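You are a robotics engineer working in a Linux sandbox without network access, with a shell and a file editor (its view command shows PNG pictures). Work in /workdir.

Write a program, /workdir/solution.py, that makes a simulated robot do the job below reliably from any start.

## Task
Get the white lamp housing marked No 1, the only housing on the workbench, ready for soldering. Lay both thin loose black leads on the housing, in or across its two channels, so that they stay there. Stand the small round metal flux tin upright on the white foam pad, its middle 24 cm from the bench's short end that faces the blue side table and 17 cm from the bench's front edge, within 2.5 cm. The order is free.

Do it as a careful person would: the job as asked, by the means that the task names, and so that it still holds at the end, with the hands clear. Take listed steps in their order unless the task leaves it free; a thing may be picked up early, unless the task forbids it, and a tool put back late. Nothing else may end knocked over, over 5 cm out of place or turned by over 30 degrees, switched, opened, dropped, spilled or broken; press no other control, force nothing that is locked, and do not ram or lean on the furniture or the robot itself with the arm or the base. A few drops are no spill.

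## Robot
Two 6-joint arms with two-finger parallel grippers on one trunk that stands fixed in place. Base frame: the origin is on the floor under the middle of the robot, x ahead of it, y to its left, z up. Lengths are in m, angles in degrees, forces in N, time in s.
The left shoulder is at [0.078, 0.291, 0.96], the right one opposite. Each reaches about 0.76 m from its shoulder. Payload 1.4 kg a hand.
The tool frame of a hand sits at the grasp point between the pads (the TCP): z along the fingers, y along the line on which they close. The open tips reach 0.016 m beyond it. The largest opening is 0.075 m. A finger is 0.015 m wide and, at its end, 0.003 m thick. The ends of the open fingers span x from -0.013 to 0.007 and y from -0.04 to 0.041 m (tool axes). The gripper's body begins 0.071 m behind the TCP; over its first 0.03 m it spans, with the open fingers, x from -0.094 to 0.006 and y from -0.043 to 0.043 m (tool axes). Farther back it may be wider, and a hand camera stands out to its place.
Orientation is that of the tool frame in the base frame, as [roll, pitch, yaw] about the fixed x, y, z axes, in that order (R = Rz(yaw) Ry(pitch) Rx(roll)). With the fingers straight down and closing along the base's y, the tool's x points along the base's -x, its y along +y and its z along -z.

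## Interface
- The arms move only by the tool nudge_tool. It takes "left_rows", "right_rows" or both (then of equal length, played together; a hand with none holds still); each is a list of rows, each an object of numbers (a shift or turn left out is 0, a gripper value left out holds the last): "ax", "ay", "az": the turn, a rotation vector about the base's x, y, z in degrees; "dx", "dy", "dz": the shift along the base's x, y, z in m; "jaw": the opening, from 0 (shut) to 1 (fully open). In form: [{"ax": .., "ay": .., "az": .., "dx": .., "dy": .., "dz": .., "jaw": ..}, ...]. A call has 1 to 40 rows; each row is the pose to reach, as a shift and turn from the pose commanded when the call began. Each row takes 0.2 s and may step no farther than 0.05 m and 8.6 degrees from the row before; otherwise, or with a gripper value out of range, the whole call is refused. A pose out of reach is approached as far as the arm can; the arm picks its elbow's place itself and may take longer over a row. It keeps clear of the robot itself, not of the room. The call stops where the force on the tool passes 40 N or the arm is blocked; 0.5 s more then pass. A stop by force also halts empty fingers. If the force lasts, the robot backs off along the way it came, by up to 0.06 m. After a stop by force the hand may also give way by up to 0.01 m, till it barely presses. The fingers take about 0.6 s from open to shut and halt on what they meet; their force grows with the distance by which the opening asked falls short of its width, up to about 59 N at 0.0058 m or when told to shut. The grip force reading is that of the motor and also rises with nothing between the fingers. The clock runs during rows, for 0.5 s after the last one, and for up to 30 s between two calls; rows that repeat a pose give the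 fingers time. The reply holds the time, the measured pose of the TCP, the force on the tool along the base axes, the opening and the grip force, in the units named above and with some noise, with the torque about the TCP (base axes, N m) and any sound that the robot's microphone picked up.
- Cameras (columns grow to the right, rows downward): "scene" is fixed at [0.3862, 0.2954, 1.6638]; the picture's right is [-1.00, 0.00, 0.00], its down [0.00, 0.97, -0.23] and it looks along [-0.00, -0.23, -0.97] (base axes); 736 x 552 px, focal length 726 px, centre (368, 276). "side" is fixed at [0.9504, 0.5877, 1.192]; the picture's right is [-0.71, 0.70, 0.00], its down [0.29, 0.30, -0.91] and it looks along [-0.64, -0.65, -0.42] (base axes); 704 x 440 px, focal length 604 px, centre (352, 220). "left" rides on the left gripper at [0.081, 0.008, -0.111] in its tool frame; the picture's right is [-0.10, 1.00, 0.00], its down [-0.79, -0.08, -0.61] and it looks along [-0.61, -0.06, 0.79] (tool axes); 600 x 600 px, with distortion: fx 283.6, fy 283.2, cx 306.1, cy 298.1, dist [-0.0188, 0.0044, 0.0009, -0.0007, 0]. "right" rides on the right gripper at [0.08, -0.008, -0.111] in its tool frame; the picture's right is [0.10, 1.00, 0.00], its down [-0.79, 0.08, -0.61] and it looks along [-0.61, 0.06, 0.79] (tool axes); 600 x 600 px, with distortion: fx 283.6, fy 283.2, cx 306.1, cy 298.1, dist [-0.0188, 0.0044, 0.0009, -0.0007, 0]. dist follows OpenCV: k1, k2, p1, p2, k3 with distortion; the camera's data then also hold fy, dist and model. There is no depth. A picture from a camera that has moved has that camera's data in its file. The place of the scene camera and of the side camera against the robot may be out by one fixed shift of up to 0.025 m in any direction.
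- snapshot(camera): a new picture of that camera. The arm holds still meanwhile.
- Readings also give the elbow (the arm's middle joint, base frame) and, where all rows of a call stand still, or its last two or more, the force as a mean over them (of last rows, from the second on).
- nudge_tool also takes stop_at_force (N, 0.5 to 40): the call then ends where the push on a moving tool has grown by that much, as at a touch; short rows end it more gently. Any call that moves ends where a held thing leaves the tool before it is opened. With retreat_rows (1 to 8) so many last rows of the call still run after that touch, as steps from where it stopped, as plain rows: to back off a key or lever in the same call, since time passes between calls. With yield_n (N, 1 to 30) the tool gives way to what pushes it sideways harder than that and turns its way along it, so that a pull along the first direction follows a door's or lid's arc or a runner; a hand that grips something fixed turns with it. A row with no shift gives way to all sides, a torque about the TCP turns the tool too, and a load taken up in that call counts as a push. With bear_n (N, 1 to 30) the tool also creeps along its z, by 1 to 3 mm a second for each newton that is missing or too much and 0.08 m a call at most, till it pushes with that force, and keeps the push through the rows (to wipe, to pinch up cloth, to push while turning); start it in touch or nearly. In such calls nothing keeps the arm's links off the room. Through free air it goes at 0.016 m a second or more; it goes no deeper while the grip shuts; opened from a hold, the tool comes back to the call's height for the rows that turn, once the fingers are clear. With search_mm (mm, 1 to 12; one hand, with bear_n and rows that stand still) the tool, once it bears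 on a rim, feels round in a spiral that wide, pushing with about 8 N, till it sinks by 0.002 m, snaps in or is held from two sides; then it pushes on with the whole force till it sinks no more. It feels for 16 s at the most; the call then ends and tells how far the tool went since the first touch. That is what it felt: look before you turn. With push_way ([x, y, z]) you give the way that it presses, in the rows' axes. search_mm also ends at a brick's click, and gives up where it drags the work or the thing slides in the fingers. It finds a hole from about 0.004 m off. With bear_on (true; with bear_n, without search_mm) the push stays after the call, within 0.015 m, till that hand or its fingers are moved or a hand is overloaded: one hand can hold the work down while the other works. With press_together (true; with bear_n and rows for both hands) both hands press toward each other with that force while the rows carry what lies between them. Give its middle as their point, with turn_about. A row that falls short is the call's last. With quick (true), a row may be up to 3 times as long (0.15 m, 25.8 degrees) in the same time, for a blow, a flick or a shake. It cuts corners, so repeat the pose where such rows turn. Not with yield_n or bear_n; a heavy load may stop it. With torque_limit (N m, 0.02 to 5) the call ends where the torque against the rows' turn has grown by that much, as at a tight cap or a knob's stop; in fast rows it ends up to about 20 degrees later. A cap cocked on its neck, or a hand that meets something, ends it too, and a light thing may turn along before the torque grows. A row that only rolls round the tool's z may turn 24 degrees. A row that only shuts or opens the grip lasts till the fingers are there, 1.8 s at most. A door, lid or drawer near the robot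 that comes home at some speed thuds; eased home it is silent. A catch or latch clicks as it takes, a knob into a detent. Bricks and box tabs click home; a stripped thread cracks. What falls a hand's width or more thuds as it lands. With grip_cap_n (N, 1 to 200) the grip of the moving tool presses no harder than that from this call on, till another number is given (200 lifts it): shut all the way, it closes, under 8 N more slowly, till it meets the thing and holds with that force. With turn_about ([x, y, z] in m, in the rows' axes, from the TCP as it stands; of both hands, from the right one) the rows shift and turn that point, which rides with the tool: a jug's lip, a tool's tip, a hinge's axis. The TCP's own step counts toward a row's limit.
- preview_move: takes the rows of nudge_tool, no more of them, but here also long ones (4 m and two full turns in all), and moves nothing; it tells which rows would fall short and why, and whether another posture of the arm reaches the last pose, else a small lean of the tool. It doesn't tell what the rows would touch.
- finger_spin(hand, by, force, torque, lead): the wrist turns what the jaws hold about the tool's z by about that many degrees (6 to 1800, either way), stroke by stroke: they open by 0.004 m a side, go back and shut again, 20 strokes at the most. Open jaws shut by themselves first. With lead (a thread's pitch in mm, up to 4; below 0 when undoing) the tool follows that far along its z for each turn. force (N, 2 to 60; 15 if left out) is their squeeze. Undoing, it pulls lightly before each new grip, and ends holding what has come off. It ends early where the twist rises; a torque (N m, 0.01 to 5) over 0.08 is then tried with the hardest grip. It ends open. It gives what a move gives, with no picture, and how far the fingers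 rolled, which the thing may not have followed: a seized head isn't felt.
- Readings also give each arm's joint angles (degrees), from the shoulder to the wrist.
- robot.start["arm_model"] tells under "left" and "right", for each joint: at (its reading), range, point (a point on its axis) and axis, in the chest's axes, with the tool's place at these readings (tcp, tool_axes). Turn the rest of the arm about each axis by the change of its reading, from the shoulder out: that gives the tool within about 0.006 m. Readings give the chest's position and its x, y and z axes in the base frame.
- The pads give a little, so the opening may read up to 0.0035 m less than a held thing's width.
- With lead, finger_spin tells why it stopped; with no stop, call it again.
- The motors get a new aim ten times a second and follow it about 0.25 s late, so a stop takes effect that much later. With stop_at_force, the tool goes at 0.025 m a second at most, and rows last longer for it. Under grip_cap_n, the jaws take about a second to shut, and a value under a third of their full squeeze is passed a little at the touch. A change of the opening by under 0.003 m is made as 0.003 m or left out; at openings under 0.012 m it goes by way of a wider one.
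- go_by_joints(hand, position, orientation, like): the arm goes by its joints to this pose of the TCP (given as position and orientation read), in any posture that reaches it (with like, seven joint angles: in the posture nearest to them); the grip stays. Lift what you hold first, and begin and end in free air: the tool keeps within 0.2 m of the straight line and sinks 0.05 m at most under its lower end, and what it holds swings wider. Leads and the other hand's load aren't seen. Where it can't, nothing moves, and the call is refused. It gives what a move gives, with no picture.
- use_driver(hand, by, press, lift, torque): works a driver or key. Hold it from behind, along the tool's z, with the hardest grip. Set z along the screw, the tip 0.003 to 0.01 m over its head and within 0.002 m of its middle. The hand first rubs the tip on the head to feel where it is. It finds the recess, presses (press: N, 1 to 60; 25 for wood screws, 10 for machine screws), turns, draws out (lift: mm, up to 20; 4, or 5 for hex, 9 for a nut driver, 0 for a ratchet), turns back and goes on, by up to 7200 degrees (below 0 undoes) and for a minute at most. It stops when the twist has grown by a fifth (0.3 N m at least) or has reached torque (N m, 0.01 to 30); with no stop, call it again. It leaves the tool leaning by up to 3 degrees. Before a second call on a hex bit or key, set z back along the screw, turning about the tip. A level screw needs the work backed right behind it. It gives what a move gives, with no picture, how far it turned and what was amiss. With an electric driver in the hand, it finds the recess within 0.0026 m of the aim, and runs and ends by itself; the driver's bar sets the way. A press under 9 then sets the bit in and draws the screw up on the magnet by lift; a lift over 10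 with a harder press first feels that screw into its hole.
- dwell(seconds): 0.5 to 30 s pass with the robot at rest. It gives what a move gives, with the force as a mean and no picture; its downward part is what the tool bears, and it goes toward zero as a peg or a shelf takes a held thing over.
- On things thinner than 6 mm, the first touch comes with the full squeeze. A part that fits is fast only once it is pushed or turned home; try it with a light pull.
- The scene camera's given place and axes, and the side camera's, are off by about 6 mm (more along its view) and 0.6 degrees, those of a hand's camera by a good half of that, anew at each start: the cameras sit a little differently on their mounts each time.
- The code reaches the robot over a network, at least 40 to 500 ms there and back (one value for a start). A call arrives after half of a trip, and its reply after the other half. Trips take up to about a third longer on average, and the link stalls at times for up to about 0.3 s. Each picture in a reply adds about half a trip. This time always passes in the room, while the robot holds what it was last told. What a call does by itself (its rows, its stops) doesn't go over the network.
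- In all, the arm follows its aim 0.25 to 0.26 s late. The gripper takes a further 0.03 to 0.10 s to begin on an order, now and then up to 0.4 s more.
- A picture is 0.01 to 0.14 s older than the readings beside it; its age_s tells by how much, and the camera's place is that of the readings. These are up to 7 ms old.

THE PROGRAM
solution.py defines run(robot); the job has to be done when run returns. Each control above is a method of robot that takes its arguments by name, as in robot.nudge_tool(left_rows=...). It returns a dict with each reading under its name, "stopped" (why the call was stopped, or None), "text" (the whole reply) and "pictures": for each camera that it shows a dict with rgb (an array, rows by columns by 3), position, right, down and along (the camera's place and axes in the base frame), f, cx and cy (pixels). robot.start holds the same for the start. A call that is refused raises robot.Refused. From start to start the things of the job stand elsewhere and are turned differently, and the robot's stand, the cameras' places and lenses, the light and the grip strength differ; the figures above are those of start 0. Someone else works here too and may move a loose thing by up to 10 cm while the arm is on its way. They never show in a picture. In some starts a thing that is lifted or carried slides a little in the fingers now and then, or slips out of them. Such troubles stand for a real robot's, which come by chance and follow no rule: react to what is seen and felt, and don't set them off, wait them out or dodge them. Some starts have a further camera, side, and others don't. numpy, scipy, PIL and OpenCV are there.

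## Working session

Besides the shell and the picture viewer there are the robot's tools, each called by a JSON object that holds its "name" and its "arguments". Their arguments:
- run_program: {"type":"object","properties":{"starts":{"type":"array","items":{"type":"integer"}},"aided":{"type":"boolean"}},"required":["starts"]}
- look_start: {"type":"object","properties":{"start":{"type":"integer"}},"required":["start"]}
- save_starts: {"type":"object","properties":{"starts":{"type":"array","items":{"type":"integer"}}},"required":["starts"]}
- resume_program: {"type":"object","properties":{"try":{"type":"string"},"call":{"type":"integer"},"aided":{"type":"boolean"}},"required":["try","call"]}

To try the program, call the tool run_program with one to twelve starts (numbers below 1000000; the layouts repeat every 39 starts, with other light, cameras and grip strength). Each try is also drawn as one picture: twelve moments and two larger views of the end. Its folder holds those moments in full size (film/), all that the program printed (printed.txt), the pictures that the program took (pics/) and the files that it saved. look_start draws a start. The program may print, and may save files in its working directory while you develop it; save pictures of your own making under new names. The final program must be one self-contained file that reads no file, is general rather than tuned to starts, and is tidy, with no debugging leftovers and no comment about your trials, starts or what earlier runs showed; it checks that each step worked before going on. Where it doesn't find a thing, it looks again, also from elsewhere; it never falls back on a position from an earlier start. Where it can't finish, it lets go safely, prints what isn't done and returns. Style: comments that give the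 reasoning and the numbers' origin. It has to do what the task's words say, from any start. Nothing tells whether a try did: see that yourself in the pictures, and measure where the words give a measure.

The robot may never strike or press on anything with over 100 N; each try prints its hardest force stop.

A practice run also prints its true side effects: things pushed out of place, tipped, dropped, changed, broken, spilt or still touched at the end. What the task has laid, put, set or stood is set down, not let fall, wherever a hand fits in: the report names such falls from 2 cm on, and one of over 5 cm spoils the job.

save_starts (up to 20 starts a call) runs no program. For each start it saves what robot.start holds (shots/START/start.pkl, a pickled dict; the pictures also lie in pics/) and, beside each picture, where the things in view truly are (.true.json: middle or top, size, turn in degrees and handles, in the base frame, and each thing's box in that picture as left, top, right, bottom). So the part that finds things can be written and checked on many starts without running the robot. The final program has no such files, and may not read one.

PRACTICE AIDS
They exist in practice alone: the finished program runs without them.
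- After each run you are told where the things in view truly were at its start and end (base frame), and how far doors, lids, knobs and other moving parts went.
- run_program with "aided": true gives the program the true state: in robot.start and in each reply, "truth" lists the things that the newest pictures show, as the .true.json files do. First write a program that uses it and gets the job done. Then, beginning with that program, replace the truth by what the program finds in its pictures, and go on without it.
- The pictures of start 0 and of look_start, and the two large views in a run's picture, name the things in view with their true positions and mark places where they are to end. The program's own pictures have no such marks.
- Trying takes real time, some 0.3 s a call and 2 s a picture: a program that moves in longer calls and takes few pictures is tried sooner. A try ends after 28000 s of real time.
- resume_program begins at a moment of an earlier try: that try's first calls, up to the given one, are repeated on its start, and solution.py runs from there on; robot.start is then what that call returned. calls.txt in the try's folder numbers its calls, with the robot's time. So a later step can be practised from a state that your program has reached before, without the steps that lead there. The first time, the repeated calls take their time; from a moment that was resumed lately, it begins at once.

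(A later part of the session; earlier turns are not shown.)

View /workdir/runs/010_start3/film.png

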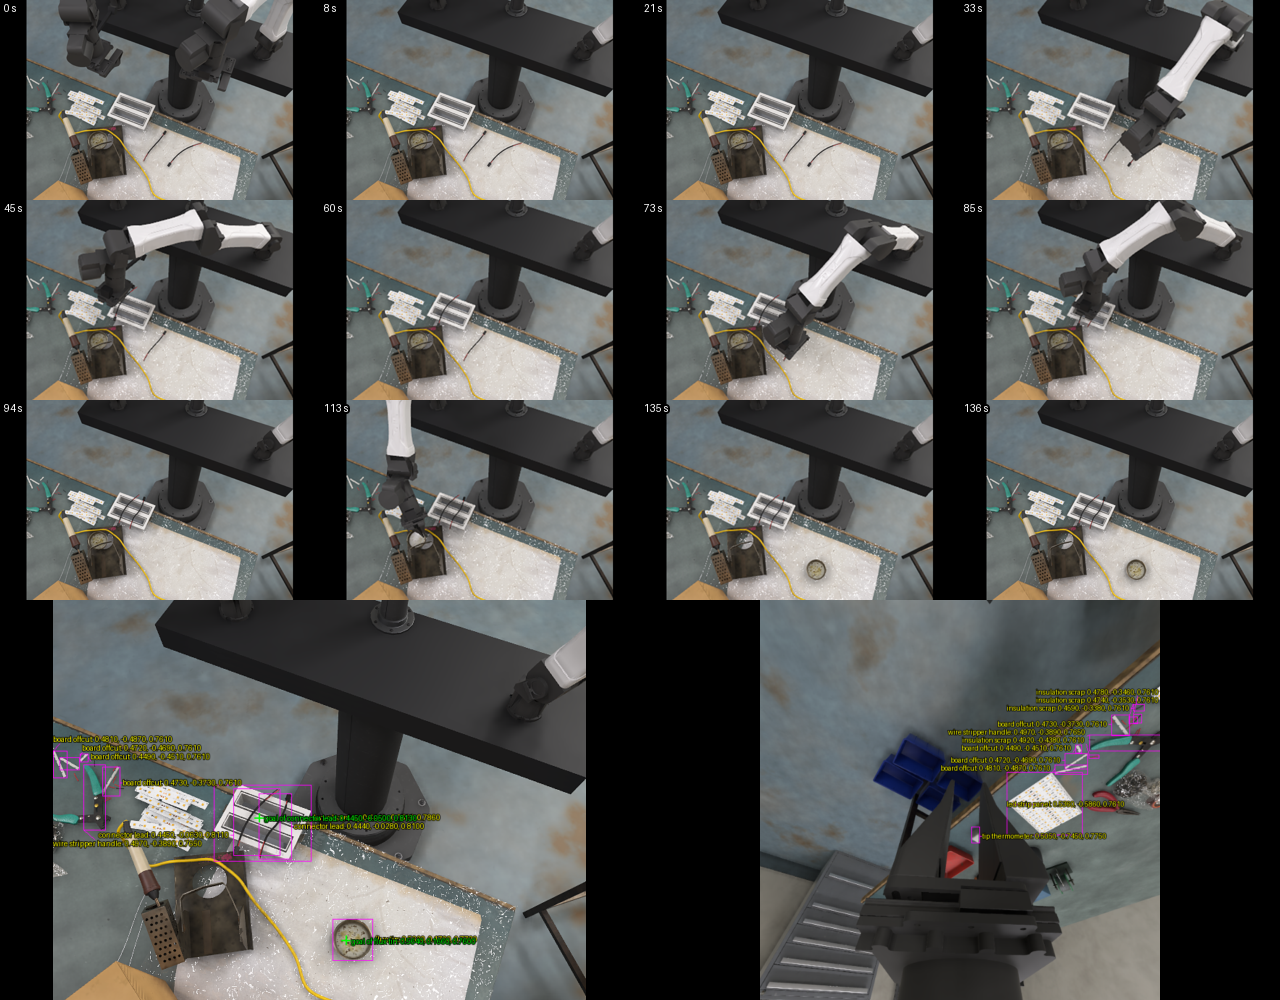

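{"name": "run_program", "arguments": {"starts": [1,15,24,7,17,21,28,30,35,2,8,9]}}

```text
start 1: the program ran to its end; ended at 145 s after 78 calls; force stops 0; side effects: soldering iron was pushed out of place; led strip was pushed out of place; picture: runs/011_start1/film.png
truly, at the start (base frame, m): connector lead middle [0.538, 0.107, 0.767], turned 42.0 degrees; lamp housing middle [0.444, -0.05, 0.786], turned -88.0 degrees; connector lead middle [0.64, 0.186, 0.764], turned -179.0 degrees; flux tin middle [0.582, -0.109, 0.783], turned -70.0 degrees; white foam pad top [0.56, 0.21, 0.762], turned -90.0 degrees; led strip middle [0.443, -0.23, 0.761], turned -90.0 degrees; led strip middle [0.492, -0.196, 0.761], turned 87.0 degrees; led strip middle [0.478, -0.222, 0.762], turned -91.0 degrees; led strip middle [0.487, -0.217, 0.766], turned -90.0 degrees; led strip middle [0.452, -0.26, 0.763], turned 94.0 degrees; led strip middle [0.461, -0.261, 0.764], turned -88.0 degrees; led strip middle [0.478, -0.248, 0.766], turned -90.0 degrees; led strip middle [0.503, -0.222, 0.763], turned 89.0 degrees; led strip middle [0.516, -0.219, 0.761], turned -90.0 degrees; led strip middle [0.518, -0.231, 0.765], turned 106.0 degrees; led strip middle [0.526, -0.216, 0.763], turned -92.0 degrees
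truly, at the end (base frame, m): connector lead middle [0.445, -0.033, 0.813], turned 25.0 degrees; lamp housing middle [0.444, -0.05, 0.786], turned -88.0 degrees; connector lead middle [0.44, -0.064, 0.81], turned -176.0 degrees; flux tin middle [0.561, 0.162, 0.773], turned -80.0 degrees; white foam pad top [0.56, 0.21, 0.762], turned -90.0 degrees; board offcut middle [0.449, -0.451, 0.761], turned 173.0 degrees; board offcut middle [0.472, -0.469, 0.761], turned -96.0 degrees; board offcut middle [0.481, -0.487, 0.761], turned -124.0 degrees; insulation scrap middle [0.445, -0.38, 0.761], turned -178.0 degrees; insulation scrap middle [0.492, -0.438, 0.761], turned -122.0 degrees; insulation scrap middle [0.466, -0.367, 0.761], turned -170.0 degrees; board offcut middle [0.473, -0.373, 0.761], turned -176.0 degrees; led strip panel middle [0.536, -0.586, 0.761], turned -95.0 degrees; wire stripper handle middle [0.497, -0.389, 0.765], turned to -0.0 degrees (shut 38.0, open 0.0); insulation scrap middle [0.459, -0.338, 0.761], turned -107.0 degrees; insulation scrap middle [0.474, -0.353, 0.761], turned -92.0 degrees
truly, parts that move: wire stripper handle turns from 38 (shut) to 0 (open) degrees: -0 at the start, -0 to -0 on the way, -0 at the end; housing carton front flap turns from 0 (shut) to 130 (open) degrees: -0 at the start, -0 to -0 on the way, -0 at the end

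start 15: the program ran to its end; ended at 191 s after 107 calls; force stops 0; side effects: none; picture: runs/011_start15/film.png
truly, at the start (base frame, m): connector lead middle [0.53, 0.199, 0.767], turned -57.0 degrees; lamp housing middle [0.494, 0.0, 0.786], turned -88.0 degrees; connector lead middle [0.695, 0.222, 0.764], turned 44.0 degrees; flux tin middle [0.632, -0.059, 0.783], turned -70.0 degrees; white foam pad top [0.61, 0.26, 0.762], turned -90.0 degrees; led strip middle [0.493, -0.18, 0.761], turned -90.0 degrees; led strip middle [0.502, -0.21, 0.763], turned 94.0 degrees; led strip middle [0.528, -0.172, 0.762], turned -91.0 degrees; led strip middle [0.511, -0.211, 0.764], turned -88.0 degrees; led strip middle [0.537, -0.167, 0.766], turned -90.0 degrees; led strip middle [0.542, -0.146, 0.761], turned 87.0 degrees; led strip middle [0.528, -0.198, 0.766], turned -90.0 degrees; led strip middle [0.553, -0.171, 0.763], turned 89.0 degrees; soldering iron plug middle [0.509, 0.25, 0.665], turned -90.0 degrees; led strip middle [0.566, -0.169, 0.761], turned -90.0 degrees; led strip middle [0.568, -0.181, 0.765], turned 106.0 degrees
truly, at the end (base frame, m): connector lead middle [0.478, 0.021, 0.814], turned -160.0 degrees; lamp housing middle [0.494, 0.0, 0.786], turned -88.0 degrees; connector lead middle [0.501, -0.026, 0.81], turned 3.0 degrees; flux tin middle [0.619, 0.205, 0.773], turned -59.0 degrees; white foam pad top [0.61, 0.26, 0.762], turned -90.0 degrees; board offcut middle [0.499, -0.401, 0.761], turned 173.0 degrees; board offcut middle [0.522, -0.419, 0.761], turned -96.0 degrees; board offcut middle [0.531, -0.437, 0.761], turned -124.0 degrees; tip thermometer middle [0.555, -0.695, 0.775], turned -90.0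 degrees; led strip panel middle [0.586, -0.536, 0.761], turned -95.0 degrees
truly, parts that move: housing carton front flap turns from 0 (shut) to 130 (open) degrees: -0 at the start, -0 to -0 on the way, -0 at the end

start 24: the program ran to its end; ended at 182 s after 91 calls; force stops 0; side effects: none; picture: runs/011_start24/film.png
truly, at the start (base frame, m): connector lead middle [0.535, 0.122, 0.766], turned 24.0 degrees; lamp housing middle [0.494, 0.0, 0.786], turned -88.0 degrees; connector lead middle [0.662, 0.22, 0.765], turned -53.0 degrees; flux tin middle [0.632, -0.059, 0.783], turned -70.0 degrees; white foam pad top [0.61, 0.26, 0.762], turned -90.0 degrees; led strip middle [0.493, -0.18, 0.761], turned -90.0 degrees; led strip middle [0.502, -0.21, 0.763], turned 94.0 degrees; led strip middle [0.528, -0.172, 0.762], turned -91.0 degrees; led strip middle [0.511, -0.211, 0.764], turned -88.0 degrees; led strip middle [0.537, -0.167, 0.766], turned -90.0 degrees; led strip middle [0.528, -0.198, 0.766], turned -90.0 degrees; led strip middle [0.542, -0.146, 0.761], turned 87.0 degrees; led strip middle [0.553, -0.172, 0.763], turned 89.0 degrees; led strip middle [0.566, -0.169, 0.761], turned -90.0 degrees; led strip middle [0.568, -0.181, 0.765], turned 106.0 degrees; led strip middle [0.576, -0.166, 0.763], turned -92.0 degrees
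truly, at the end (base frame, m): connector lead middle [0.494, 0.016, 0.81], turned 27.0 degrees; lamp housing middle [0.494, -0.003, 0.786], turned -88.0 degrees; connector lead middle [0.497, -0.027, 0.809], turned -1.0 degrees; flux tin middle [0.61, 0.208, 0.773], turned -88.0 degrees; white foam pad top [0.61, 0.26, 0.762], turned -90.0 degrees; board offcut middle [0.499, -0.401, 0.761], turned 173.0 degrees; board offcut middle [0.522, -0.419, 0.761], turned -96.0 degrees; board offcut middle [0.531, -0.437, 0.761], turned -124.0 degrees; tip thermometer middle [0.555, -0.695, 0.775], turned -90.0 degrees; led strip panel middle [0.586, -0.536, 0.761], turned -95.0 degrees
truly, parts that move: housing carton front flap turns from 0 (shut) to 130 (open) degrees: -0 at the start, -0 to -0 on the way, -0 at the end

start 7: the program ran to its end; ended at 141 s after 77 calls; force stops 0; side effects: iron stand tipped; solder piece was pushed out of place; soldering iron was pushed out of place; iron stand was pushed out of place; solder piece was pushed out of place; insulation bit was pushed out of place; picture: runs/011_start7/film.png
truly, at the start (base frame, m): connector lead middle [0.512, 0.132, 0.767], turned 40.0 degrees; lamp housing middle [0.394, 0.0, 0.786], turned -88.0 degrees; connector lead middle [0.581, 0.244, 0.766], turned -155.0 degrees; flux tin middle [0.532, -0.059, 0.783], turned -70.0 degrees; white foam pad top [0.51, 0.26, 0.762], turned -90.0 degrees; led strip middle [0.393, -0.18, 0.761], turned -90.0 degrees; led strip middle [0.442, -0.146, 0.761], turned 87.0 degrees; led strip middle [0.428, -0.172, 0.762], turned -91.0 degrees; led strip middle [0.437, -0.167, 0.766], turned -90.0 degrees; led strip middle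 [0.402, -0.21, 0.763], turned 94.0 degrees; led strip middle [0.411, -0.211, 0.764], turned -88.0 degrees; led strip middle [0.428, -0.198, 0.766], turned -90.0 degrees; led strip middle [0.453, -0.172, 0.763], turned 89.0 degrees; led strip middle [0.466, -0.169, 0.761], turned -90.0 degrees; led strip middle [0.468, -0.181, 0.765], turned 106.0 degrees; led strip middle [0.476, -0.166, 0.763], turned -92.0 degrees
truly, at the end (base frame, m): connector lead middle [0.396, -0.02, 0.813], turned 27.0 degrees; lamp housing middle [0.394, 0.0, 0.786], turned -88.0 degrees; connector lead middle [0.385, 0.026, 0.81], turned -174.0 degrees; flux tin middle [0.513, 0.215, 0.773], turned -81.0 degrees; white foam pad top [0.51, 0.26, 0.762], turned -90.0 degrees; board offcut middle [0.399, -0.401, 0.761], turned 173.0 degrees; board offcut middle [0.431, -0.437, 0.761], turned -124.0 degrees; board offcut middle [0.422, -0.419, 0.761], turned -96.0 degrees; insulation scrap middle [0.401, -0.373, 0.761], turned -144.0 degrees; tip thermometer middle [0.455, -0.695, 0.775], turned -90.0 degrees; led strip panel middle [0.486, -0.536, 0.761], turned -95.0 degrees; insulation scrap middle [0.442, -0.388, 0.761], turned -122.0 degrees; insulation scrap middle [0.395, -0.33, 0.761], turned -178.0 degrees; board offcut middle [0.423, -0.323, 0.761], turned -176.0 degrees; insulation scrap middle [0.416, -0.317, 0.761], turned -170.0 degrees; wire stripper handle middle [0.447, -0.339, 0.765], turned to -0.0 degrees (shut 38.0, open 0.0)
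truly, parts that move: wire stripper handle turns from 38 (shut) to 0 (open) degrees: -0 at the start, -0 to -0 on the way, -0 at the end; housing carton front flap turns from 0 (shut) to 130 (open) degrees: -0 at the start, -0 to -0 on the way, -0 at the end

start 17: the program crashed; ended at 121 s after 55 calls; force stops 3, the hardest at 40 N; side effects: none; picture: runs/011_start17/film.png
truly, at the start (base frame, m): connector lead middle [0.527, 0.128, 0.767], turned 148.0 degrees; lamp housing middle [0.444, -0.05, 0.786], turned -88.0 degrees; connector lead middle [0.638, 0.155, 0.769], turned 105.0 degrees; flux tin middle [0.582, -0.109, 0.783], turned -70.0 degrees; white foam pad top [0.56, 0.21, 0.762], turned -90.0 degrees; led strip middle [0.443, -0.23, 0.761], turned -90.0 degrees; led strip middle [0.478, -0.222, 0.762], turned -91.0 degrees; led strip middle [0.487, -0.217, 0.766], turned -90.0 degrees; led strip middle [0.452, -0.26, 0.763], turned 94.0 degrees; led strip middle [0.492, -0.196, 0.761], turned 87.0 degrees; led strip middle [0.461, -0.261, 0.764], turned -88.0 degrees; led strip middle [0.478, -0.248, 0.766], turned -90.0 degrees; led strip middle [0.503, -0.222, 0.763], turned 89.0 degrees; led strip middle [0.516, -0.219, 0.761], turned -90.0 degrees; led strip middle [0.518, -0.231, 0.765], turned 106.0 degrees; led strip middle [0.526, -0.216, 0.763], turned -92.0 degrees
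truly, at the end (base frame, m): connector lead middle [0.433, -0.037, 0.812], turned -159.0 degrees; lamp housing middle [0.444, -0.05, 0.786], turned -88.0 degrees; connector lead middle [0.638, 0.155, 0.769], turned 105.0 degrees; flux tin middle [0.582, -0.109, 0.783], turned -70.0 degrees; white foam pad top [0.56, 0.21, 0.762], turned -90.0 degrees; soldering iron cord middle [0.603, 0.172, 0.652]; steel bench block middle [0.752, 0.301, 0.773], turned -90.0 degrees; screw middle [0.808, 0.145, 0.762], turned -77.0 degrees; drill bit middle [0.759, 0.026, 0.764], turned -9.0 degrees; screw middle [0.812, 0.128, 0.762], turned 75.0 degrees; screw middle [0.817, 0.143, 0.762], turned 35.0 degrees; broken drill bit middle [0.773, 0.031, 0.764], turned -7.0 degrees; soldering iron stand middle [0.617, -0.079, 0.821], turned -57.0 degrees; board offcut middle [0.449, -0.451, 0.761], turned 173.0 degrees; board offcut middle [0.472, -0.469, 0.761], turned -96.0 degrees; board offcut middle [0.481, -0.487, 0.761], turned -124.0 degrees
truly, parts that move: wire stripper handle turns from 38 (shut) to 0 (open) degrees: -0 at the start, -0 to -0 on the way, -0 at the end; housing carton front flap turns from 0 (shut) to 130 (open) degrees: -0 at the start, -0 to -0 on the way, -0 at the end
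setback: the lead isn't where it was
setback: the lead isn't where it was
setback: the lead isn't where it was
setback: the lead isn't where it was
Traceback (most recent call last):
  File "solution.py", line 943, in work
    self.lay_lead()
    ~~~~~~~~~~~~~^^
  File "solution.py", line 854, in lay_lead
    raise Setback("the lead isn't where it was")
<run_path>.Setback: the lead isn't where it was

During handling of the above exception, another exception occurred:

Traceback (most recent call last):
  File "solution.py", line 956, in run
    Job(robot).work()
    ~~~~~~~~~~~~~~~^^
  File "solution.py", line 951, in work
    self.withdraw()
    ~~~~~~~~~~~~~^^
  File "solution.py", line 935, in withdraw
    hand.move(hand.tip + 0.04 * UP)
    ~~~~~~~~~^^^^^^^^^^^^^^^^^^^^^^
  File "solution.py", line 572, in move
    self.follow(self.chain.line(self.q, tip, R, pace), jaw)
    ~~~~~~~~~~~^^^^^^^^^^^^^^^^^^^^^^^^^^^^^^^^^^^^^^^^^^^^
  File "solution.py", line 568, in follow
    self.send(np.array(aims), jaw)
    ~~~~~~~~~^^^^^^^^^^^^^^^^^^^^^
  File "solution.py", line 560, in send
    raise Setback(reply["stopped"])
<run_path>.Setback: stopped in row 3 (left hand): the force on the tool passed its limit at 40 N (the readings are from after the stop); the commanded pose is now the measured one

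start 21: the program ran to its end; ended at 166 s after 96 calls; force stops 0; side effects: flux tin was let fall 5 cm into its place; picture: runs/011_start21/film.png
truly, at the start (base frame, m): connector lead middle [0.586, 0.087, 0.767], turned -155.0 degrees; lamp housing middle [0.444, -0.05, 0.786], turned -88.0 degrees; connector lead middle [0.509, 0.164, 0.764], turned -180.0 degrees; flux tin middle [0.582, -0.109, 0.783], turned -70.0 degrees; white foam pad top [0.56, 0.21, 0.762], turned -90.0 degrees; led strip middle [0.443, -0.23, 0.761], turned -90.0 degrees; led strip middle [0.478, -0.222, 0.762], turned -91.0 degrees; led strip middle [0.487, -0.217, 0.766], turned -90.0 degrees; led strip middle [0.452, -0.26, 0.763], turned 94.0 degrees; led strip middle [0.492, -0.196, 0.761], turned 87.0 degrees; led strip middle [0.461, -0.261, 0.764], turned -88.0 degrees; led strip middle [0.478, -0.248, 0.766], turned -90.0 degrees; led strip middle [0.503, -0.222, 0.763], turned 89.0 degrees; led strip middle [0.516, -0.219, 0.761], turned -90.0 degrees; led strip middle [0.518, -0.231, 0.765], turned 106.0 degrees; led strip middle [0.526, -0.216, 0.763], turned -92.0 degrees
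truly, at the end (base frame, m): connector lead middle [0.44, -0.073, 0.812], turned -159.0 degrees; lamp housing middle [0.443, -0.05, 0.786], turned -88.0 degrees; connector lead middle [0.441, -0.029, 0.81], turned -178.0 degrees; flux tin middle [0.555, 0.155, 0.773], turned -91.0 degrees; white foam pad top [0.56, 0.21, 0.762], turned -90.0 degrees; board offcut middle [0.449, -0.451, 0.761], turned 173.0 degrees; board offcut middle [0.472, -0.469, 0.761], turned -96.0 degrees; board offcut middle [0.481, -0.487, 0.761], turned -124.0 degrees; board offcut middle [0.473, -0.373, 0.761], turned -176.0 degrees; wire stripper handle middle [0.497, -0.389, 0.765], turned to -0.0 degrees (shut 38.0, open 0.0); insulation scrap middle [0.459, -0.338, 0.761], turned -107.0 degrees; insulation scrap middle [0.474, -0.353, 0.761], turned -92.0 degrees; led strip panel middle [0.536, -0.586, 0.761], turned -95.0 degrees; insulation scrap middle [0.478, -0.346, 0.761], turned -70.0 degrees; tip thermometer middle [0.505, -0.745, 0.775], turned -90.0 degrees; led strip middle [0.452, -0.26, 0.763], turned 94.0 degrees
truly, parts that move: wire stripper handle turns from 38 (shut) to 0 (open) degrees: -0 at the start, -0 to -0 on the way, -0 at the end; housing carton front flap turns from 0 (shut) to 130 (open) degrees: -0 at the start, -0 to -0 on the way, -0 at the end

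start 28: the program crashed; ended at 69 s after 35 calls; force stops 2, the hardest at 40 N; side effects: none; picture: runs/011_start28/film.png
truly, at the start (base frame, m): connector lead middle [0.504, 0.106, 0.767], turned 156.0 degrees; lamp housing middle [0.444, -0.05, 0.786], turned -88.0 degrees; connector lead middle [0.635, 0.182, 0.766], turned -130.0 degrees; flux tin middle [0.582, -0.109, 0.783], turned -70.0 degrees; white foam pad top [0.56, 0.21, 0.762], turned -90.0 degrees; led strip middle [0.443, -0.23, 0.761], turned -90.0 degrees; led strip middle [0.492, -0.196, 0.761], turned 87.0 degrees; led strip middle [0.478, -0.222, 0.762], turned -91.0 degrees; led strip middle [0.487, -0.217, 0.766], turned -90.0 degrees; led strip middle [0.452, -0.26, 0.763], turned 94.0 degrees; led strip middle [0.478, -0.248, 0.766], turned -90.0 degrees; led strip middle [0.461, -0.261, 0.764], turned -88.0 degrees; led strip middle [0.503, -0.222, 0.763], turned 89.0 degrees; led strip middle [0.516, -0.219, 0.761], turned -90.0 degrees; led strip middle [0.526, -0.216, 0.763], turned -92.0 degrees; led strip middle [0.518, -0.231, 0.765], turned 106.0 degrees
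truly, at the end (base frame, m): connector lead middle [0.44, -0.028, 0.815], turned -152.0 degrees; lamp housing middle [0.444, -0.05, 0.786], turned -88.0 degrees; connector lead middle [0.635, 0.182, 0.766], turned -130.0 degrees; flux tin middle [0.582, -0.109, 0.783], turned -70.0 degrees; white foam pad top [0.56, 0.21, 0.762], turned -90.0 degrees; soldering iron cord middle [0.603, 0.172, 0.652]; soldering iron stand middle [0.617, -0.079, 0.821], turned -57.0 degrees; steel bench block middle [0.752, 0.301, 0.773], turned -90.0 degrees; drill bit middle [0.759, 0.026, 0.764], turned -9.0 degrees; broken drill bit middle [0.773, 0.031, 0.764], turned -7.0 degrees; screw middle [0.808, 0.145, 0.762], turned -77.0 degrees; screw middle [0.812, 0.157, 0.762], turned -75.0 degrees; screw middle [0.817, 0.143, 0.762], turned 35.0 degrees; screw middle [0.82, 0.168, 0.762], turned 55.0 degrees; screw middle [0.825, 0.188, 0.762], turned -15.0 degrees; screw middle [0.823, 0.205, 0.762], turned 15.0 degrees
truly, parts that move: wire stripper handle turns from 38 (shut) to 0 (open) degrees: -0 at the start, -0 to -0 on the way, -0 at the end
setback: stopped in row 22 (left hand): the force on the tool passed its limit at 40 N (the readings are from after the stop); the commanded pose is now the measured one
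Traceback (most recent call last):
  File "solution.py", line 943, in work
    self.lay_lead()
    ~~~~~~~~~~~~~^^
  File "solution.py", line 850, in lay_lead
    self.go(hand, tip + 0.06 * UP, R, obstacles, opening)
    ~~~~~~~^^^^^^^^^^^^^^^^^^^^^^^^^^^^^^^^^^^^^^^^^^^^^^
  File "solution.py", line 769, in go
    self.travel(hand, hand.chain.solve(tip, R)[0][0], obstacles, jaw)
    ~~~~~~~~~~~^^^^^^^^^^^^^^^^^^^^^^^^^^^^^^^^^^^^^^^^^^^^^^^^^^^^^^
  File "solution.py", line 766, in travel
    hand.follow(np.vstack([up, across, down[-2::-1], goal]), jaw)
    ~~~~~~~~~~~^^^^^^^^^^^^^^^^^^^^^^^^^^^^^^^^^^^^^^^^^^^^^^^^^^
  File "solution.py", line 568, in follow
    self.send(np.array(aims), jaw)
    ~~~~~~~~~^^^^^^^^^^^^^^^^^^^^^
  File "solution.py", line 560, in send
    raise Setback(reply["stopped"])
<run_path>.Setback: stopped in row 22 (left hand): the force on the tool passed its limit at 40 N (the readings are from after the stop); the commanded pose is now the measured one

During handling of the above exception, another exception occurred:

Traceback (most recent call last):
  File "solution.py", line 956, in run
    Job(robot).work()
    ~~~~~~~~~~~~~~~^^
  File "solution.py", line 951, in work
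    self.withdraw()
    ~~~~~~~~~~~~~^^
  File "solution.py", line 935, in withdraw
    hand.move(hand.tip + 0.04 * UP)
    ~~~~~~~~~^^^^^^^^^^^^^^^^^^^^^^
  File "solution.py", line 572, in move
    self.follow(self.chain.line(self.q, tip, R, pace), jaw)
    ~~~~~~~~~~~^^^^^^^^^^^^^^^^^^^^^^^^^^^^^^^^^^^^^^^^^^^^
  File "solution.py", line 568, in follow
    self.send(np.array(aims), jaw)
    ~~~~~~~~~^^^^^^^^^^^^^^^^^^^^^
  File "solution.py", line 560, in send
    raise Setback(reply["stopped"])
<run_path>.Setback: stopped in row 2 (left hand): the force on the tool passed its limit at 40 N (the readings are from after the stop); the commanded pose is now the measured one

start 30: the program crashed; ended at 124 s after 73 calls; force stops 1, the hardest at 40 N; side effects: none; picture: runs/011_start30/film.png
truly, at the start (base frame, m): connector lead middle [0.571, 0.078, 0.767], turned -154.0 degrees; lamp housing middle [0.444, -0.05, 0.786], turned -88.0 degrees; connector lead middle [0.518, 0.175, 0.764], turned 146.0 degrees; flux tin middle [0.582, -0.109, 0.783], turned -70.0 degrees; white foam pad top [0.56, 0.21, 0.762], turned -90.0 degrees; led strip middle [0.443, -0.23, 0.761], turned -90.0 degrees; led strip middle [0.478, -0.222, 0.762], turned -91.0 degrees; led strip middle [0.492, -0.196, 0.761], turned 87.0 degrees; led strip middle [0.487, -0.217, 0.766], turned -90.0 degrees; led strip middle [0.452, -0.26, 0.763], turned 94.0 degrees; led strip middle [0.461, -0.261, 0.764], turned -88.0 degrees; led strip middle [0.478, -0.248, 0.766], turned -90.0 degrees; led strip middle [0.503, -0.221, 0.763], turned 89.0 degrees; led strip middle [0.516, -0.219, 0.761], turned -90.0 degrees; led strip middle [0.518, -0.231, 0.765],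 turned 106.0 degrees; led strip middle [0.526, -0.216, 0.763], turned -92.0 degrees
truly, at the end (base frame, m): connector lead middle [0.441, -0.044, 0.815], turned -146.0 degrees; lamp housing middle [0.444, -0.05, 0.786], turned -88.0 degrees; connector lead middle [0.436, -0.024, 0.81], turned -173.0 degrees; flux tin middle [0.563, 0.159, 0.773], turned -71.0 degrees; white foam pad top [0.56, 0.21, 0.762], turned -90.0 degrees; soldering iron plug middle [0.459, 0.2, 0.665], turned -90.0 degrees; soldering iron cord middle [0.603, 0.172, 0.652]; soldering iron stand middle [0.617, -0.079, 0.821], turned -57.0 degrees; steel bench block middle [0.752, 0.301, 0.773], turned -90.0 degrees; drill bit middle [0.759, 0.026, 0.764], turned -9.0 degrees; broken drill bit middle [0.773, 0.031, 0.764], turned -7.0 degrees; screw middle [0.808, 0.145, 0.762], turned -77.0 degrees; screw middle [0.811, 0.157, 0.762], turned -75.0 degrees; screw middle [0.812, 0.128, 0.762], turned 75.0 degrees; screw middle [0.82, 0.168, 0.762], turned 55.0 degrees; screw middle [0.825, 0.188, 0.762], turned -15.0 degrees
truly, parts that move: wire stripper handle turns from 38 (shut) to 0 (open) degrees: -0 at the start, -0 to -0 on the way, -0 at the end; housing carton front flap turns from 0 (shut) to 130 (open) degrees: -0 at the start, -0 to -0 on the way, -0 at the end
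Traceback (most recent call last):
  File "solution.py", line 956, in run
    Job(robot).work()
    ~~~~~~~~~~~~~~~^^
  File "solution.py", line 940, in work
    self.survey()
    ~~~~~~~~~~~^^
  File "solution.py", line 807, in survey
    self.park()
    ~~~~~~~~~^^
  File "solution.py", line 774, in park
    self.travel(hand, hand.rest, self.obstacles())
    ~~~~~~~~~~~^^^^^^^^^^^^^^^^^^^^^^^^^^^^^^^^^^^
  File "solution.py", line 766, in travel
    hand.follow(np.vstack([up, across, down[-2::-1], goal]), jaw)
    ~~~~~~~~~~~^^^^^^^^^^^^^^^^^^^^^^^^^^^^^^^^^^^^^^^^^^^^^^^^^^
  File "solution.py", line 568, in follow
    self.send(np.array(aims), jaw)
    ~~~~~~~~~^^^^^^^^^^^^^^^^^^^^^
  File "solution.py", line 560, in send
    raise Setback(reply["stopped"])
<run_path>.Setback: stopped in row 2 (right hand): the force on the tool passed its limit at 40 N (the readings are from after the stop); the commanded pose is now the measured one

start 35: the program ran to its end; ended at 152 s after 72 calls; force stops 0; side effects: none; picture: runs/011_start35/film.png
truly, at the start (base frame, m): connector lead middle [0.631, 0.063, 0.769], turned -1.0 degrees; lamp housing middle [0.494, -0.1, 0.786], turned -88.0 degrees; connector lead middle [0.626, 0.206, 0.764], turned 134.0 degrees; flux tin middle [0.632, -0.159, 0.783], turned -70.0 degrees; white foam pad top [0.61, 0.16, 0.762], turned -90.0 degrees; led strip middle [0.493, -0.28, 0.761], turned -90.0 degrees; led strip middle [0.528, -0.272, 0.762], turned -91.0 degrees; led strip middle [0.542, -0.246, 0.761], turned 87.0 degrees; led strip middle [0.502, -0.31, 0.763], turned 94.0 degrees; led strip middle [0.537, -0.267, 0.766], turned -90.0 degrees; led strip middle [0.511, -0.311, 0.764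], turned -88.0 degrees; led strip middle [0.528, -0.298, 0.766], turned -90.0 degrees; led strip middle [0.553, -0.271, 0.763], turned 89.0 degrees; soldering iron plug middle [0.509, 0.15, 0.665], turned -90.0 degrees; led strip middle [0.566, -0.269, 0.761], turned -90.0 degrees; led strip middle [0.568, -0.281, 0.765], turned 106.0 degrees
truly, at the end (base frame, m): connector lead middle [0.491, -0.083, 0.811], turned 17.0 degrees; lamp housing middle [0.495, -0.102, 0.786], turned -88.0 degrees; connector lead middle [0.489, -0.112, 0.811], turned 171.0 degrees; flux tin middle [0.613, 0.107, 0.773], turned -72.0 degrees; white foam pad top [0.61, 0.16, 0.762], turned -90.0 degrees; board offcut middle [0.499, -0.501, 0.761], turned 173.0 degrees; board offcut middle [0.522, -0.519, 0.761], turned -96.0 degrees; board offcut middle [0.531, -0.537, 0.761], turned -124.0 degrees; insulation scrap middle [0.516, -0.417, 0.761], turned -170.0 degrees; board offcut middle [0.523, -0.423, 0.761], turned -176.0 degrees; insulation scrap middle [0.509, -0.388, 0.761], turned -107.0 degrees; insulation scrap middle [0.542, -0.488, 0.761], turned -122.0 degrees; insulation scrap middle [0.524, -0.403, 0.761], turned -92.0 degrees; wire stripper handle middle [0.547, -0.439, 0.765], turned to -0.0 degrees (shut 38.0, open 0.0); led strip middle [0.502, -0.31, 0.763], turned 94.0 degrees; led strip middle [0.511, -0.311, 0.764], turned -88.0 degrees
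truly, parts that move: wire stripper handle turns from 38 (shut) to 0 (open) degrees: -0 at the start, -0 to -0 on the way, -0 at the end; housing carton front flap turns from 0 (shut) to 130 (open) degrees: -0 at the start, -0 to -0 on the way, -0 at the end

start 2: the program ran to its end; ended at 198 s after 94 calls; force stops 0; side effects: none; picture: runs/011_start2/film.png
truly, at the start (base frame, m): connector lead middle [0.613, 0.072, 0.767], turned 66.0 degrees; lamp housing middle [0.494, -0.1, 0.786], turned -88.0 degrees; connector lead middle [0.542, 0.163, 0.764], turned -173.0 degrees; flux tin middle [0.632, -0.159, 0.783], turned -70.0 degrees; white foam pad top [0.61, 0.16, 0.762], turned -90.0 degrees; led strip middle [0.493, -0.28, 0.761], turned -90.0 degrees; led strip middle [0.528, -0.272, 0.762], turned -91.0 degrees; led strip middle [0.537, -0.267, 0.766], turned -90.0 degrees; led strip middle [0.502, -0.31, 0.763], turned 94.0 degrees; led strip middle [0.542, -0.246, 0.761], turned 87.0 degrees; led strip middle [0.511, -0.311, 0.764], turned -88.0 degrees; led strip middle [0.528, -0.298, 0.766], turned -90.0 degrees; led strip middle [0.552, -0.272, 0.763], turned 89.0 degrees; led strip middle [0.566, -0.269, 0.761], turned -90.0 degrees; led strip middle [0.568, -0.281, 0.765], turned 106.0 degrees; led strip middle [0.576, -0.266, 0.763], turned -92.0 degrees
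truly, at the end (base frame, m): connector lead middle [0.5, -0.124, 0.812], turned 30.0 degrees; lamp housing middle [0.494, -0.1, 0.786], turned -88.0 degrees; connector lead middle [0.494, -0.083, 0.811], turned -175.0 degrees; flux tin middle [0.605, 0.11, 0.773], turned -86.0 degrees; white foam pad top [0.61, 0.16, 0.762], turned -90.0 degrees; board offcut middle [0.499, -0.501, 0.761], turned 173.0 degrees; board offcut middle [0.522, -0.519, 0.761], turned -96.0 degrees; board offcut middle [0.531, -0.537, 0.761], turned -124.0 degrees; board offcut middle [0.523, -0.423, 0.761], turned -176.0 degrees; wire stripper handle middle [0.547, -0.439, 0.765], turned to -0.0 degrees (shut 38.0, open 0.0); led strip middle [0.502, -0.31, 0.763], turned 94.0 degrees
truly, parts that move: wire stripper handle turns from 38 (shut) to 0 (open) degrees: -0 at the start, -0 to -0 on the way, -0 at the end; housing carton front flap turns from 0 (shut) to 130 (open) degrees: -0 at the start, -0 to -0 on the way, -0 at the end

start 8: the program ran to its end; ended at 173 s after 95 calls; force stops 0; side effects: none; picture: runs/011_start8/film.png
truly, at the start (base frame, m): connector lead middle [0.557, 0.066, 0.767], turned 16.0 degrees; lamp housing middle [0.494, -0.05, 0.786], turned -88.0 degrees; connector lead middle [0.549, 0.152, 0.764], turned -173.0 degrees; flux tin middle [0.632, -0.109, 0.783], turned -70.0 degrees; white foam pad top [0.61, 0.21, 0.762], turned -90.0 degrees; led strip middle [0.493, -0.23, 0.761], turned -90.0 degrees; led strip middle [0.502, -0.26, 0.763], turned 94.0 degrees; led strip middle [0.528, -0.222, 0.762], turned -91.0 degrees; led strip middle [0.511, -0.261, 0.764], turned -88.0 degrees; led strip middle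 [0.537, -0.217, 0.766], turned -90.0 degrees; led strip middle [0.528, -0.248, 0.766], turned -90.0 degrees; led strip middle [0.542, -0.196, 0.761], turned 87.0 degrees; led strip middle [0.553, -0.222, 0.763], turned 89.0 degrees; led strip middle [0.566, -0.219, 0.761], turned -90.0 degrees; led strip middle [0.568, -0.231, 0.765], turned 106.0 degrees; led strip middle [0.576, -0.216, 0.763], turned -92.0 degrees
truly, at the end (base frame, m): connector lead middle [0.496, -0.07, 0.813], turned 18.0 degrees; lamp housing middle [0.495, -0.049, 0.786], turned -88.0 degrees; connector lead middle [0.491, -0.025, 0.81], turned -173.0 degrees; flux tin middle [0.616, 0.164, 0.773], turned -79.0 degrees; white foam pad top [0.61, 0.21, 0.762], turned -90.0 degrees; board offcut middle [0.499, -0.451, 0.761], turned 173.0 degrees; board offcut middle [0.522, -0.469, 0.761], turned -96.0 degrees; board offcut middle [0.531, -0.487, 0.761], turned -124.0 degrees; board offcut middle [0.523, -0.373, 0.761], turned -176.0 degrees; insulation scrap middle [0.509, -0.338, 0.761], turned -107.0 degrees; wire stripper handle middle [0.547, -0.389, 0.765], turned to -0.0 degrees (shut 38.0, open 0.0); led strip panel middle [0.586, -0.586, 0.761], turned -95.0 degrees; insulation scrap middle [0.528, -0.346, 0.761], turned -70.0 degrees; tip thermometer middle [0.555, -0.745, 0.775], turned -90.0 degrees; insulation scrap middle [0.555, -0.358, 0.761], turned -58.0 degrees
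truly, parts that move: wire stripper handle turns from 38 (shut) to 0 (open) degrees: -0 at the start, -0 to -0 on the way, -0 at the end

start 9: the program ran to its end; ended at 159 s after 93 calls; force stops 0; side effects: none; picture: runs/011_start9/film.png
truly, at the start (base frame, m): connector lead middle [0.596, 0.143, 0.766], turned -146.0 degrees; lamp housing middle [0.494, 0.0, 0.786], turned -88.0 degrees; connector lead middle [0.584, 0.189, 0.764], turned 9.0 degrees; flux tin middle [0.632, -0.059, 0.783], turned -70.0 degrees; white foam pad top [0.61, 0.26, 0.762], turned -90.0 degrees; led strip middle [0.493, -0.18, 0.761], turned -90.0 degrees; led strip middle [0.502, -0.21, 0.763], turned 94.0 degrees; led strip middle [0.528, -0.172, 0.762], turned -91.0 degrees; led strip middle [0.511, -0.211, 0.764], turned -88.0 degrees; led strip middle [0.537, -0.167, 0.766], turned -90.0 degrees; led strip middle [0.542, -0.146, 0.761], turned 87.0 degrees; led strip middle [0.528, -0.198, 0.766], turned -90.0 degrees; led strip middle [0.553, -0.171, 0.763], turned 89.0 degrees; led strip middle [0.566, -0.169, 0.761], turned -90.0 degrees; led strip middle [0.568, -0.181, 0.765], turned 106.0 degrees; led strip middle [0.576, -0.166, 0.763], turned -92.0 degrees
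truly, at the end (base frame, m): connector lead middle [0.489, -0.022, 0.814], turned -159.0 degrees; lamp housing middle [0.493, 0.0, 0.786], turned -88.0 degrees; connector lead middle [0.493, 0.017, 0.809], turned 2.0 degrees; flux tin middle [0.62, 0.22, 0.773], turned -77.0 degrees; white foam pad top [0.61, 0.26, 0.762], turned -90.0 degrees; board offcut middle [0.499, -0.401, 0.761], turned 173.0 degrees; board offcut middle [0.522, -0.419, 0.761], turned -96.0 degrees; board offcut middle [0.531, -0.437, 0.761], turned -124.0 degrees; tip thermometer middle [0.555, -0.695, 0.775], turned -90.0 degrees; led strip panel middle [0.586, -0.536, 0.761], turned -95.0 degrees; board offcut middle [0.523, -0.323, 0.761], turned -176.0 degrees; wire stripper handle middle [0.547, -0.339, 0.765], turned to -0.0 degrees (shut 38.0, open 0.0)
truly, parts that move: wire stripper handle turns from 38 (shut) to 0 (open) degrees: -0 at the start, -0 to -0 on the way, -0 at the end
```

```bash
cd /workdir; cat > dev/lg.sh <<'E'
#!/bin/bash
# brief log
grep -v -E "lead candidate|strength|^  stand|^  bench|^    pic|^  housing" /workdir/runs/$1/log.txt | cut -c1-${2:-150}
E
chmod +x dev/lg.sh; dev/lg.sh 011_start7 | tail -32; echo; dev/lg.sh 011_start28 | tail -8; echo; dev/lg.sh 011_start30 | tail -18
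```

```text
      #50 t88 l [0.3618 0.0108 0.8103] aim [-0.001 0.002 -0.01] F [0. -0. 4.] op 0.0026 
      #51 t89 l [0.3618 0.0109 0.81] aim [-0.001 0.002 -0.015] F [1. -1. 7.] op 0.0026 
      #52 t90 l [0.3618 0.0107 0.8097] aim [-0.001 0.003 -0.019] F [-0. -0. 9.] op 0.0026 
      #53 t90 l [0.3614 0.0101 0.811] aim [0. 0.001 -0.001] F [0. 0. 1.] op 0.0026 
      #55 t93 l [0.3612 0.0107 0.8575] aim [0.003 -0.002 0.005] F [-1. 1. -2.] op 0.0156 
 travel left to [0.2213 0.5419 0.9988] at 0.8
      #56 t98 l [0.2227 0.5405 1.001] aim [-0.002 0.001 0.004] F [1. -0. -1.] op 0.0156 
  tin candidate [0.5254 -0.0663] 0.4743 0.995
survey housing [0.3857 -0.0071 0.811 91.5879] tin [0.5254 -0.0663 0.795] goal [0.5045 0.211] loose () laid ([0.3838 -0.0286], [0.3919 0.0097])
tin plan 3.157 right 1 (42, 49) [0.5045 0.211 0.785] (42, 49)
 travel right to [0.4986 -0.0514 0.845] at 0.908
      #58 t111 r [0.4956 -0.0516 0.8403] aim [-0.001 0.001 -0.005] F [-0. 0. 2.] op 0.0214 
  tin fit [0.5358 -0.0592 0.7938 0. -2.2283 -0.7553] 0.7339
      #60 t114 r [0.5167 -0.0382 0.8053] aim [0.001 0.002 -0.002] F [-4. -2. 1.] op 0.0214 
  tin fit [0.5351 -0.0578 0.7937 0. -2.6188 -0.3305] 0.7314
      #62 t115 r [0.5154 -0.0382 0.7803] aim [-0.005 0.001 -0.007] F [-1. -1. 2.] op 0.0214 
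  at depth [-0.0003 -0.0015 -0.0023]
  gripped 0.0047
      #65 t118 r [0.5184 -0.037 0.8012] aim [0.002 0.004 0.008] F [-1. 0. -4.] op 0.0042 
      #66 t119 r [0.505 -0.0501 0.8159] aim [-0.001 -0.001 0.003] F [4. 3. -3.] op 0.0042 
 travel right to [0.4944 0.2406 0.7987] at 0.896
      #68 t126 r [0.4917 0.2377 0.7882] aim [-0.001 0.002 -0.002] F [-4. -6. 1.] op 0.0041 
      #69 t126 r [0.4928 0.239 0.7807] aim [-0.005 -0.003 -0.01] F [4. 5. 2.] op 0.0044 
      #70 t127 r [0.4948 0.2377 0.7797] aim [-0.004 -0.004 -0.014] F [1. 1. 4.] op 0.0044 
      #71 t128 r [0.495 0.24 0.7789] aim [-0.007 -0.004 -0.018] F [-0. -1. 4.] op 0.0044 
      #72 t129 r [0.4973 0.24 0.7763] aim [-0.006 -0.007 -0.021] F [-4. -5. 6.] op 0.0046 
      #73 t130 r [0.4977 0.2414 0.7766] aim [-0. -0.001 -0.] F [-5. -8. 3.] op 0.0046 
      #75 t133 r [0.4942 0.2353 0.8102] aim [0.005 0.008 0.022] F [-2. -2. 2.] op 0.0205 
 travel right to [0.2212 -0.542 0.9988] at 0.848
      #76 t140 r [0.2139 -0.5498 0.9746] aim [0.005 0.011 0.027] F [3. -3. 2.] op 0.0205 
  tin candidate [0.5068 0.2095] 0.6638 1
survey housing [0.3857 -0.0072 0.811 91.6031] tin [0.5068 0.2095 0.785] goal [0.5045 0.211] loose () laid ([0.3917 0.0106], [0.3857 -0.0285])

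      #31 t56 l [0.2183 0.5411 1.] aim [0. -0.002 0.001] F [1. 1. 0.] op 0.0158 
  tin candidate [0.5732 -0.1285] 0.7091 1
survey housing [0.4344 -0.0687 0.811 92.0067] tin [0.5732 -0.1285 0.795] goal [0.5536 0.1471] loose ([0.6397 0.1572]) laid ([0.4404 -0.048])
lead plan 2.74 left [0.6129 0.1321 0.762] (38, 31) 0.026
 travel left to [0.6115 0.1327 0.8217] at 0.8
      #33 t67 l [0.5861 0.1401 0.786] aim [0.026 -0.009 0.03] F [4. -3. -4.] op 0.0258 stopped in row 22 (left hand): the force on the tool passed its
SETBACK stopped in row 22 (left hand): the force on the tool passed its limit at 40 N (the readings are from after the stop); the commanded pose is no
      #35 t69 l [0.568 0.1458 0.7786] aim [0.018 -0.005 0.053] F [0. -1. -1.] op 0.0258 stopped in row 2 (left hand): the force on the tool passed its

      #56 t105 r [0.5474 -0.0926 0.8428] aim [-0.002 -0. -0.007] F [1. -1. 2.] op 0.0213 
  tin fit [0.5784 -0.1035 0.8076 0. 4.2127 -0.249] 0.7428
      #58 t106 r [0.5579 -0.0802 0.8227] aim [0.003 0.001 -0.003] F [-5. -2. 2.] op 0.0213 
  tin fit [0.5787 -0.1016 0.8065 0. 3.4933 -0.4762] 0.7187
      #60 t108 r [0.5575 -0.0798 0.7967] aim [-0.002 -0.001 -0.009] F [-2. -1. 2.] op 0.0213 
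  at depth [-0.0018 -0.0004 -0.001]
  gripped 0.004
      #63 t111 r [0.5562 -0.0814 0.8122] aim [0.006 0.003 0.013] F [0. -2. -3.] op 0.0039 
      #64 t112 r [0.5416 -0.0946 0.8226] aim [-0. -0.001 0.007] F [1. 0. -1.] op 0.0037 
 travel right to [0.5421 0.1941 0.8115] at 0.884
      #66 t117 r [0.5369 0.1919 0.8007] aim [0.005 0.005 0.018] F [6. 6. -2.] op 0.0037 
      #67 t118 r [0.54 0.1948 0.7953] aim [-0.007 -0.004 -0.012] F [8. 9. 1.] op 0.0037 
      #68 t119 r [0.5423 0.1936 0.7945] aim [-0.006 -0.005 -0.016] F [2. 2. 3.] op 0.0037 
      #69 t120 r [0.543 0.1943 0.7949] aim [-0.007 -0.006 -0.022] F [8. 8. 3.] op 0.0037 
      #70 t120 r [0.543 0.1945 0.7967] aim [0. -0. -0.002] F [-1. -1. -0.] op 0.0037 
      #72 t123 r [0.5432 0.1953 0.8445] aim [-0.001 -0.002 -0.01] F [-7. -8. -0.] op 0.0207 
 travel right to [0.2212 -0.5419 0.9988] at 0.872
      #73 t124 r [0.5302 0.1827 0.8131] aim [-0.312 -0.722 0.188] F [-3. -3. -3.] op 0.0207 stopped in row 2 (right hand): the force on the tool passe
```

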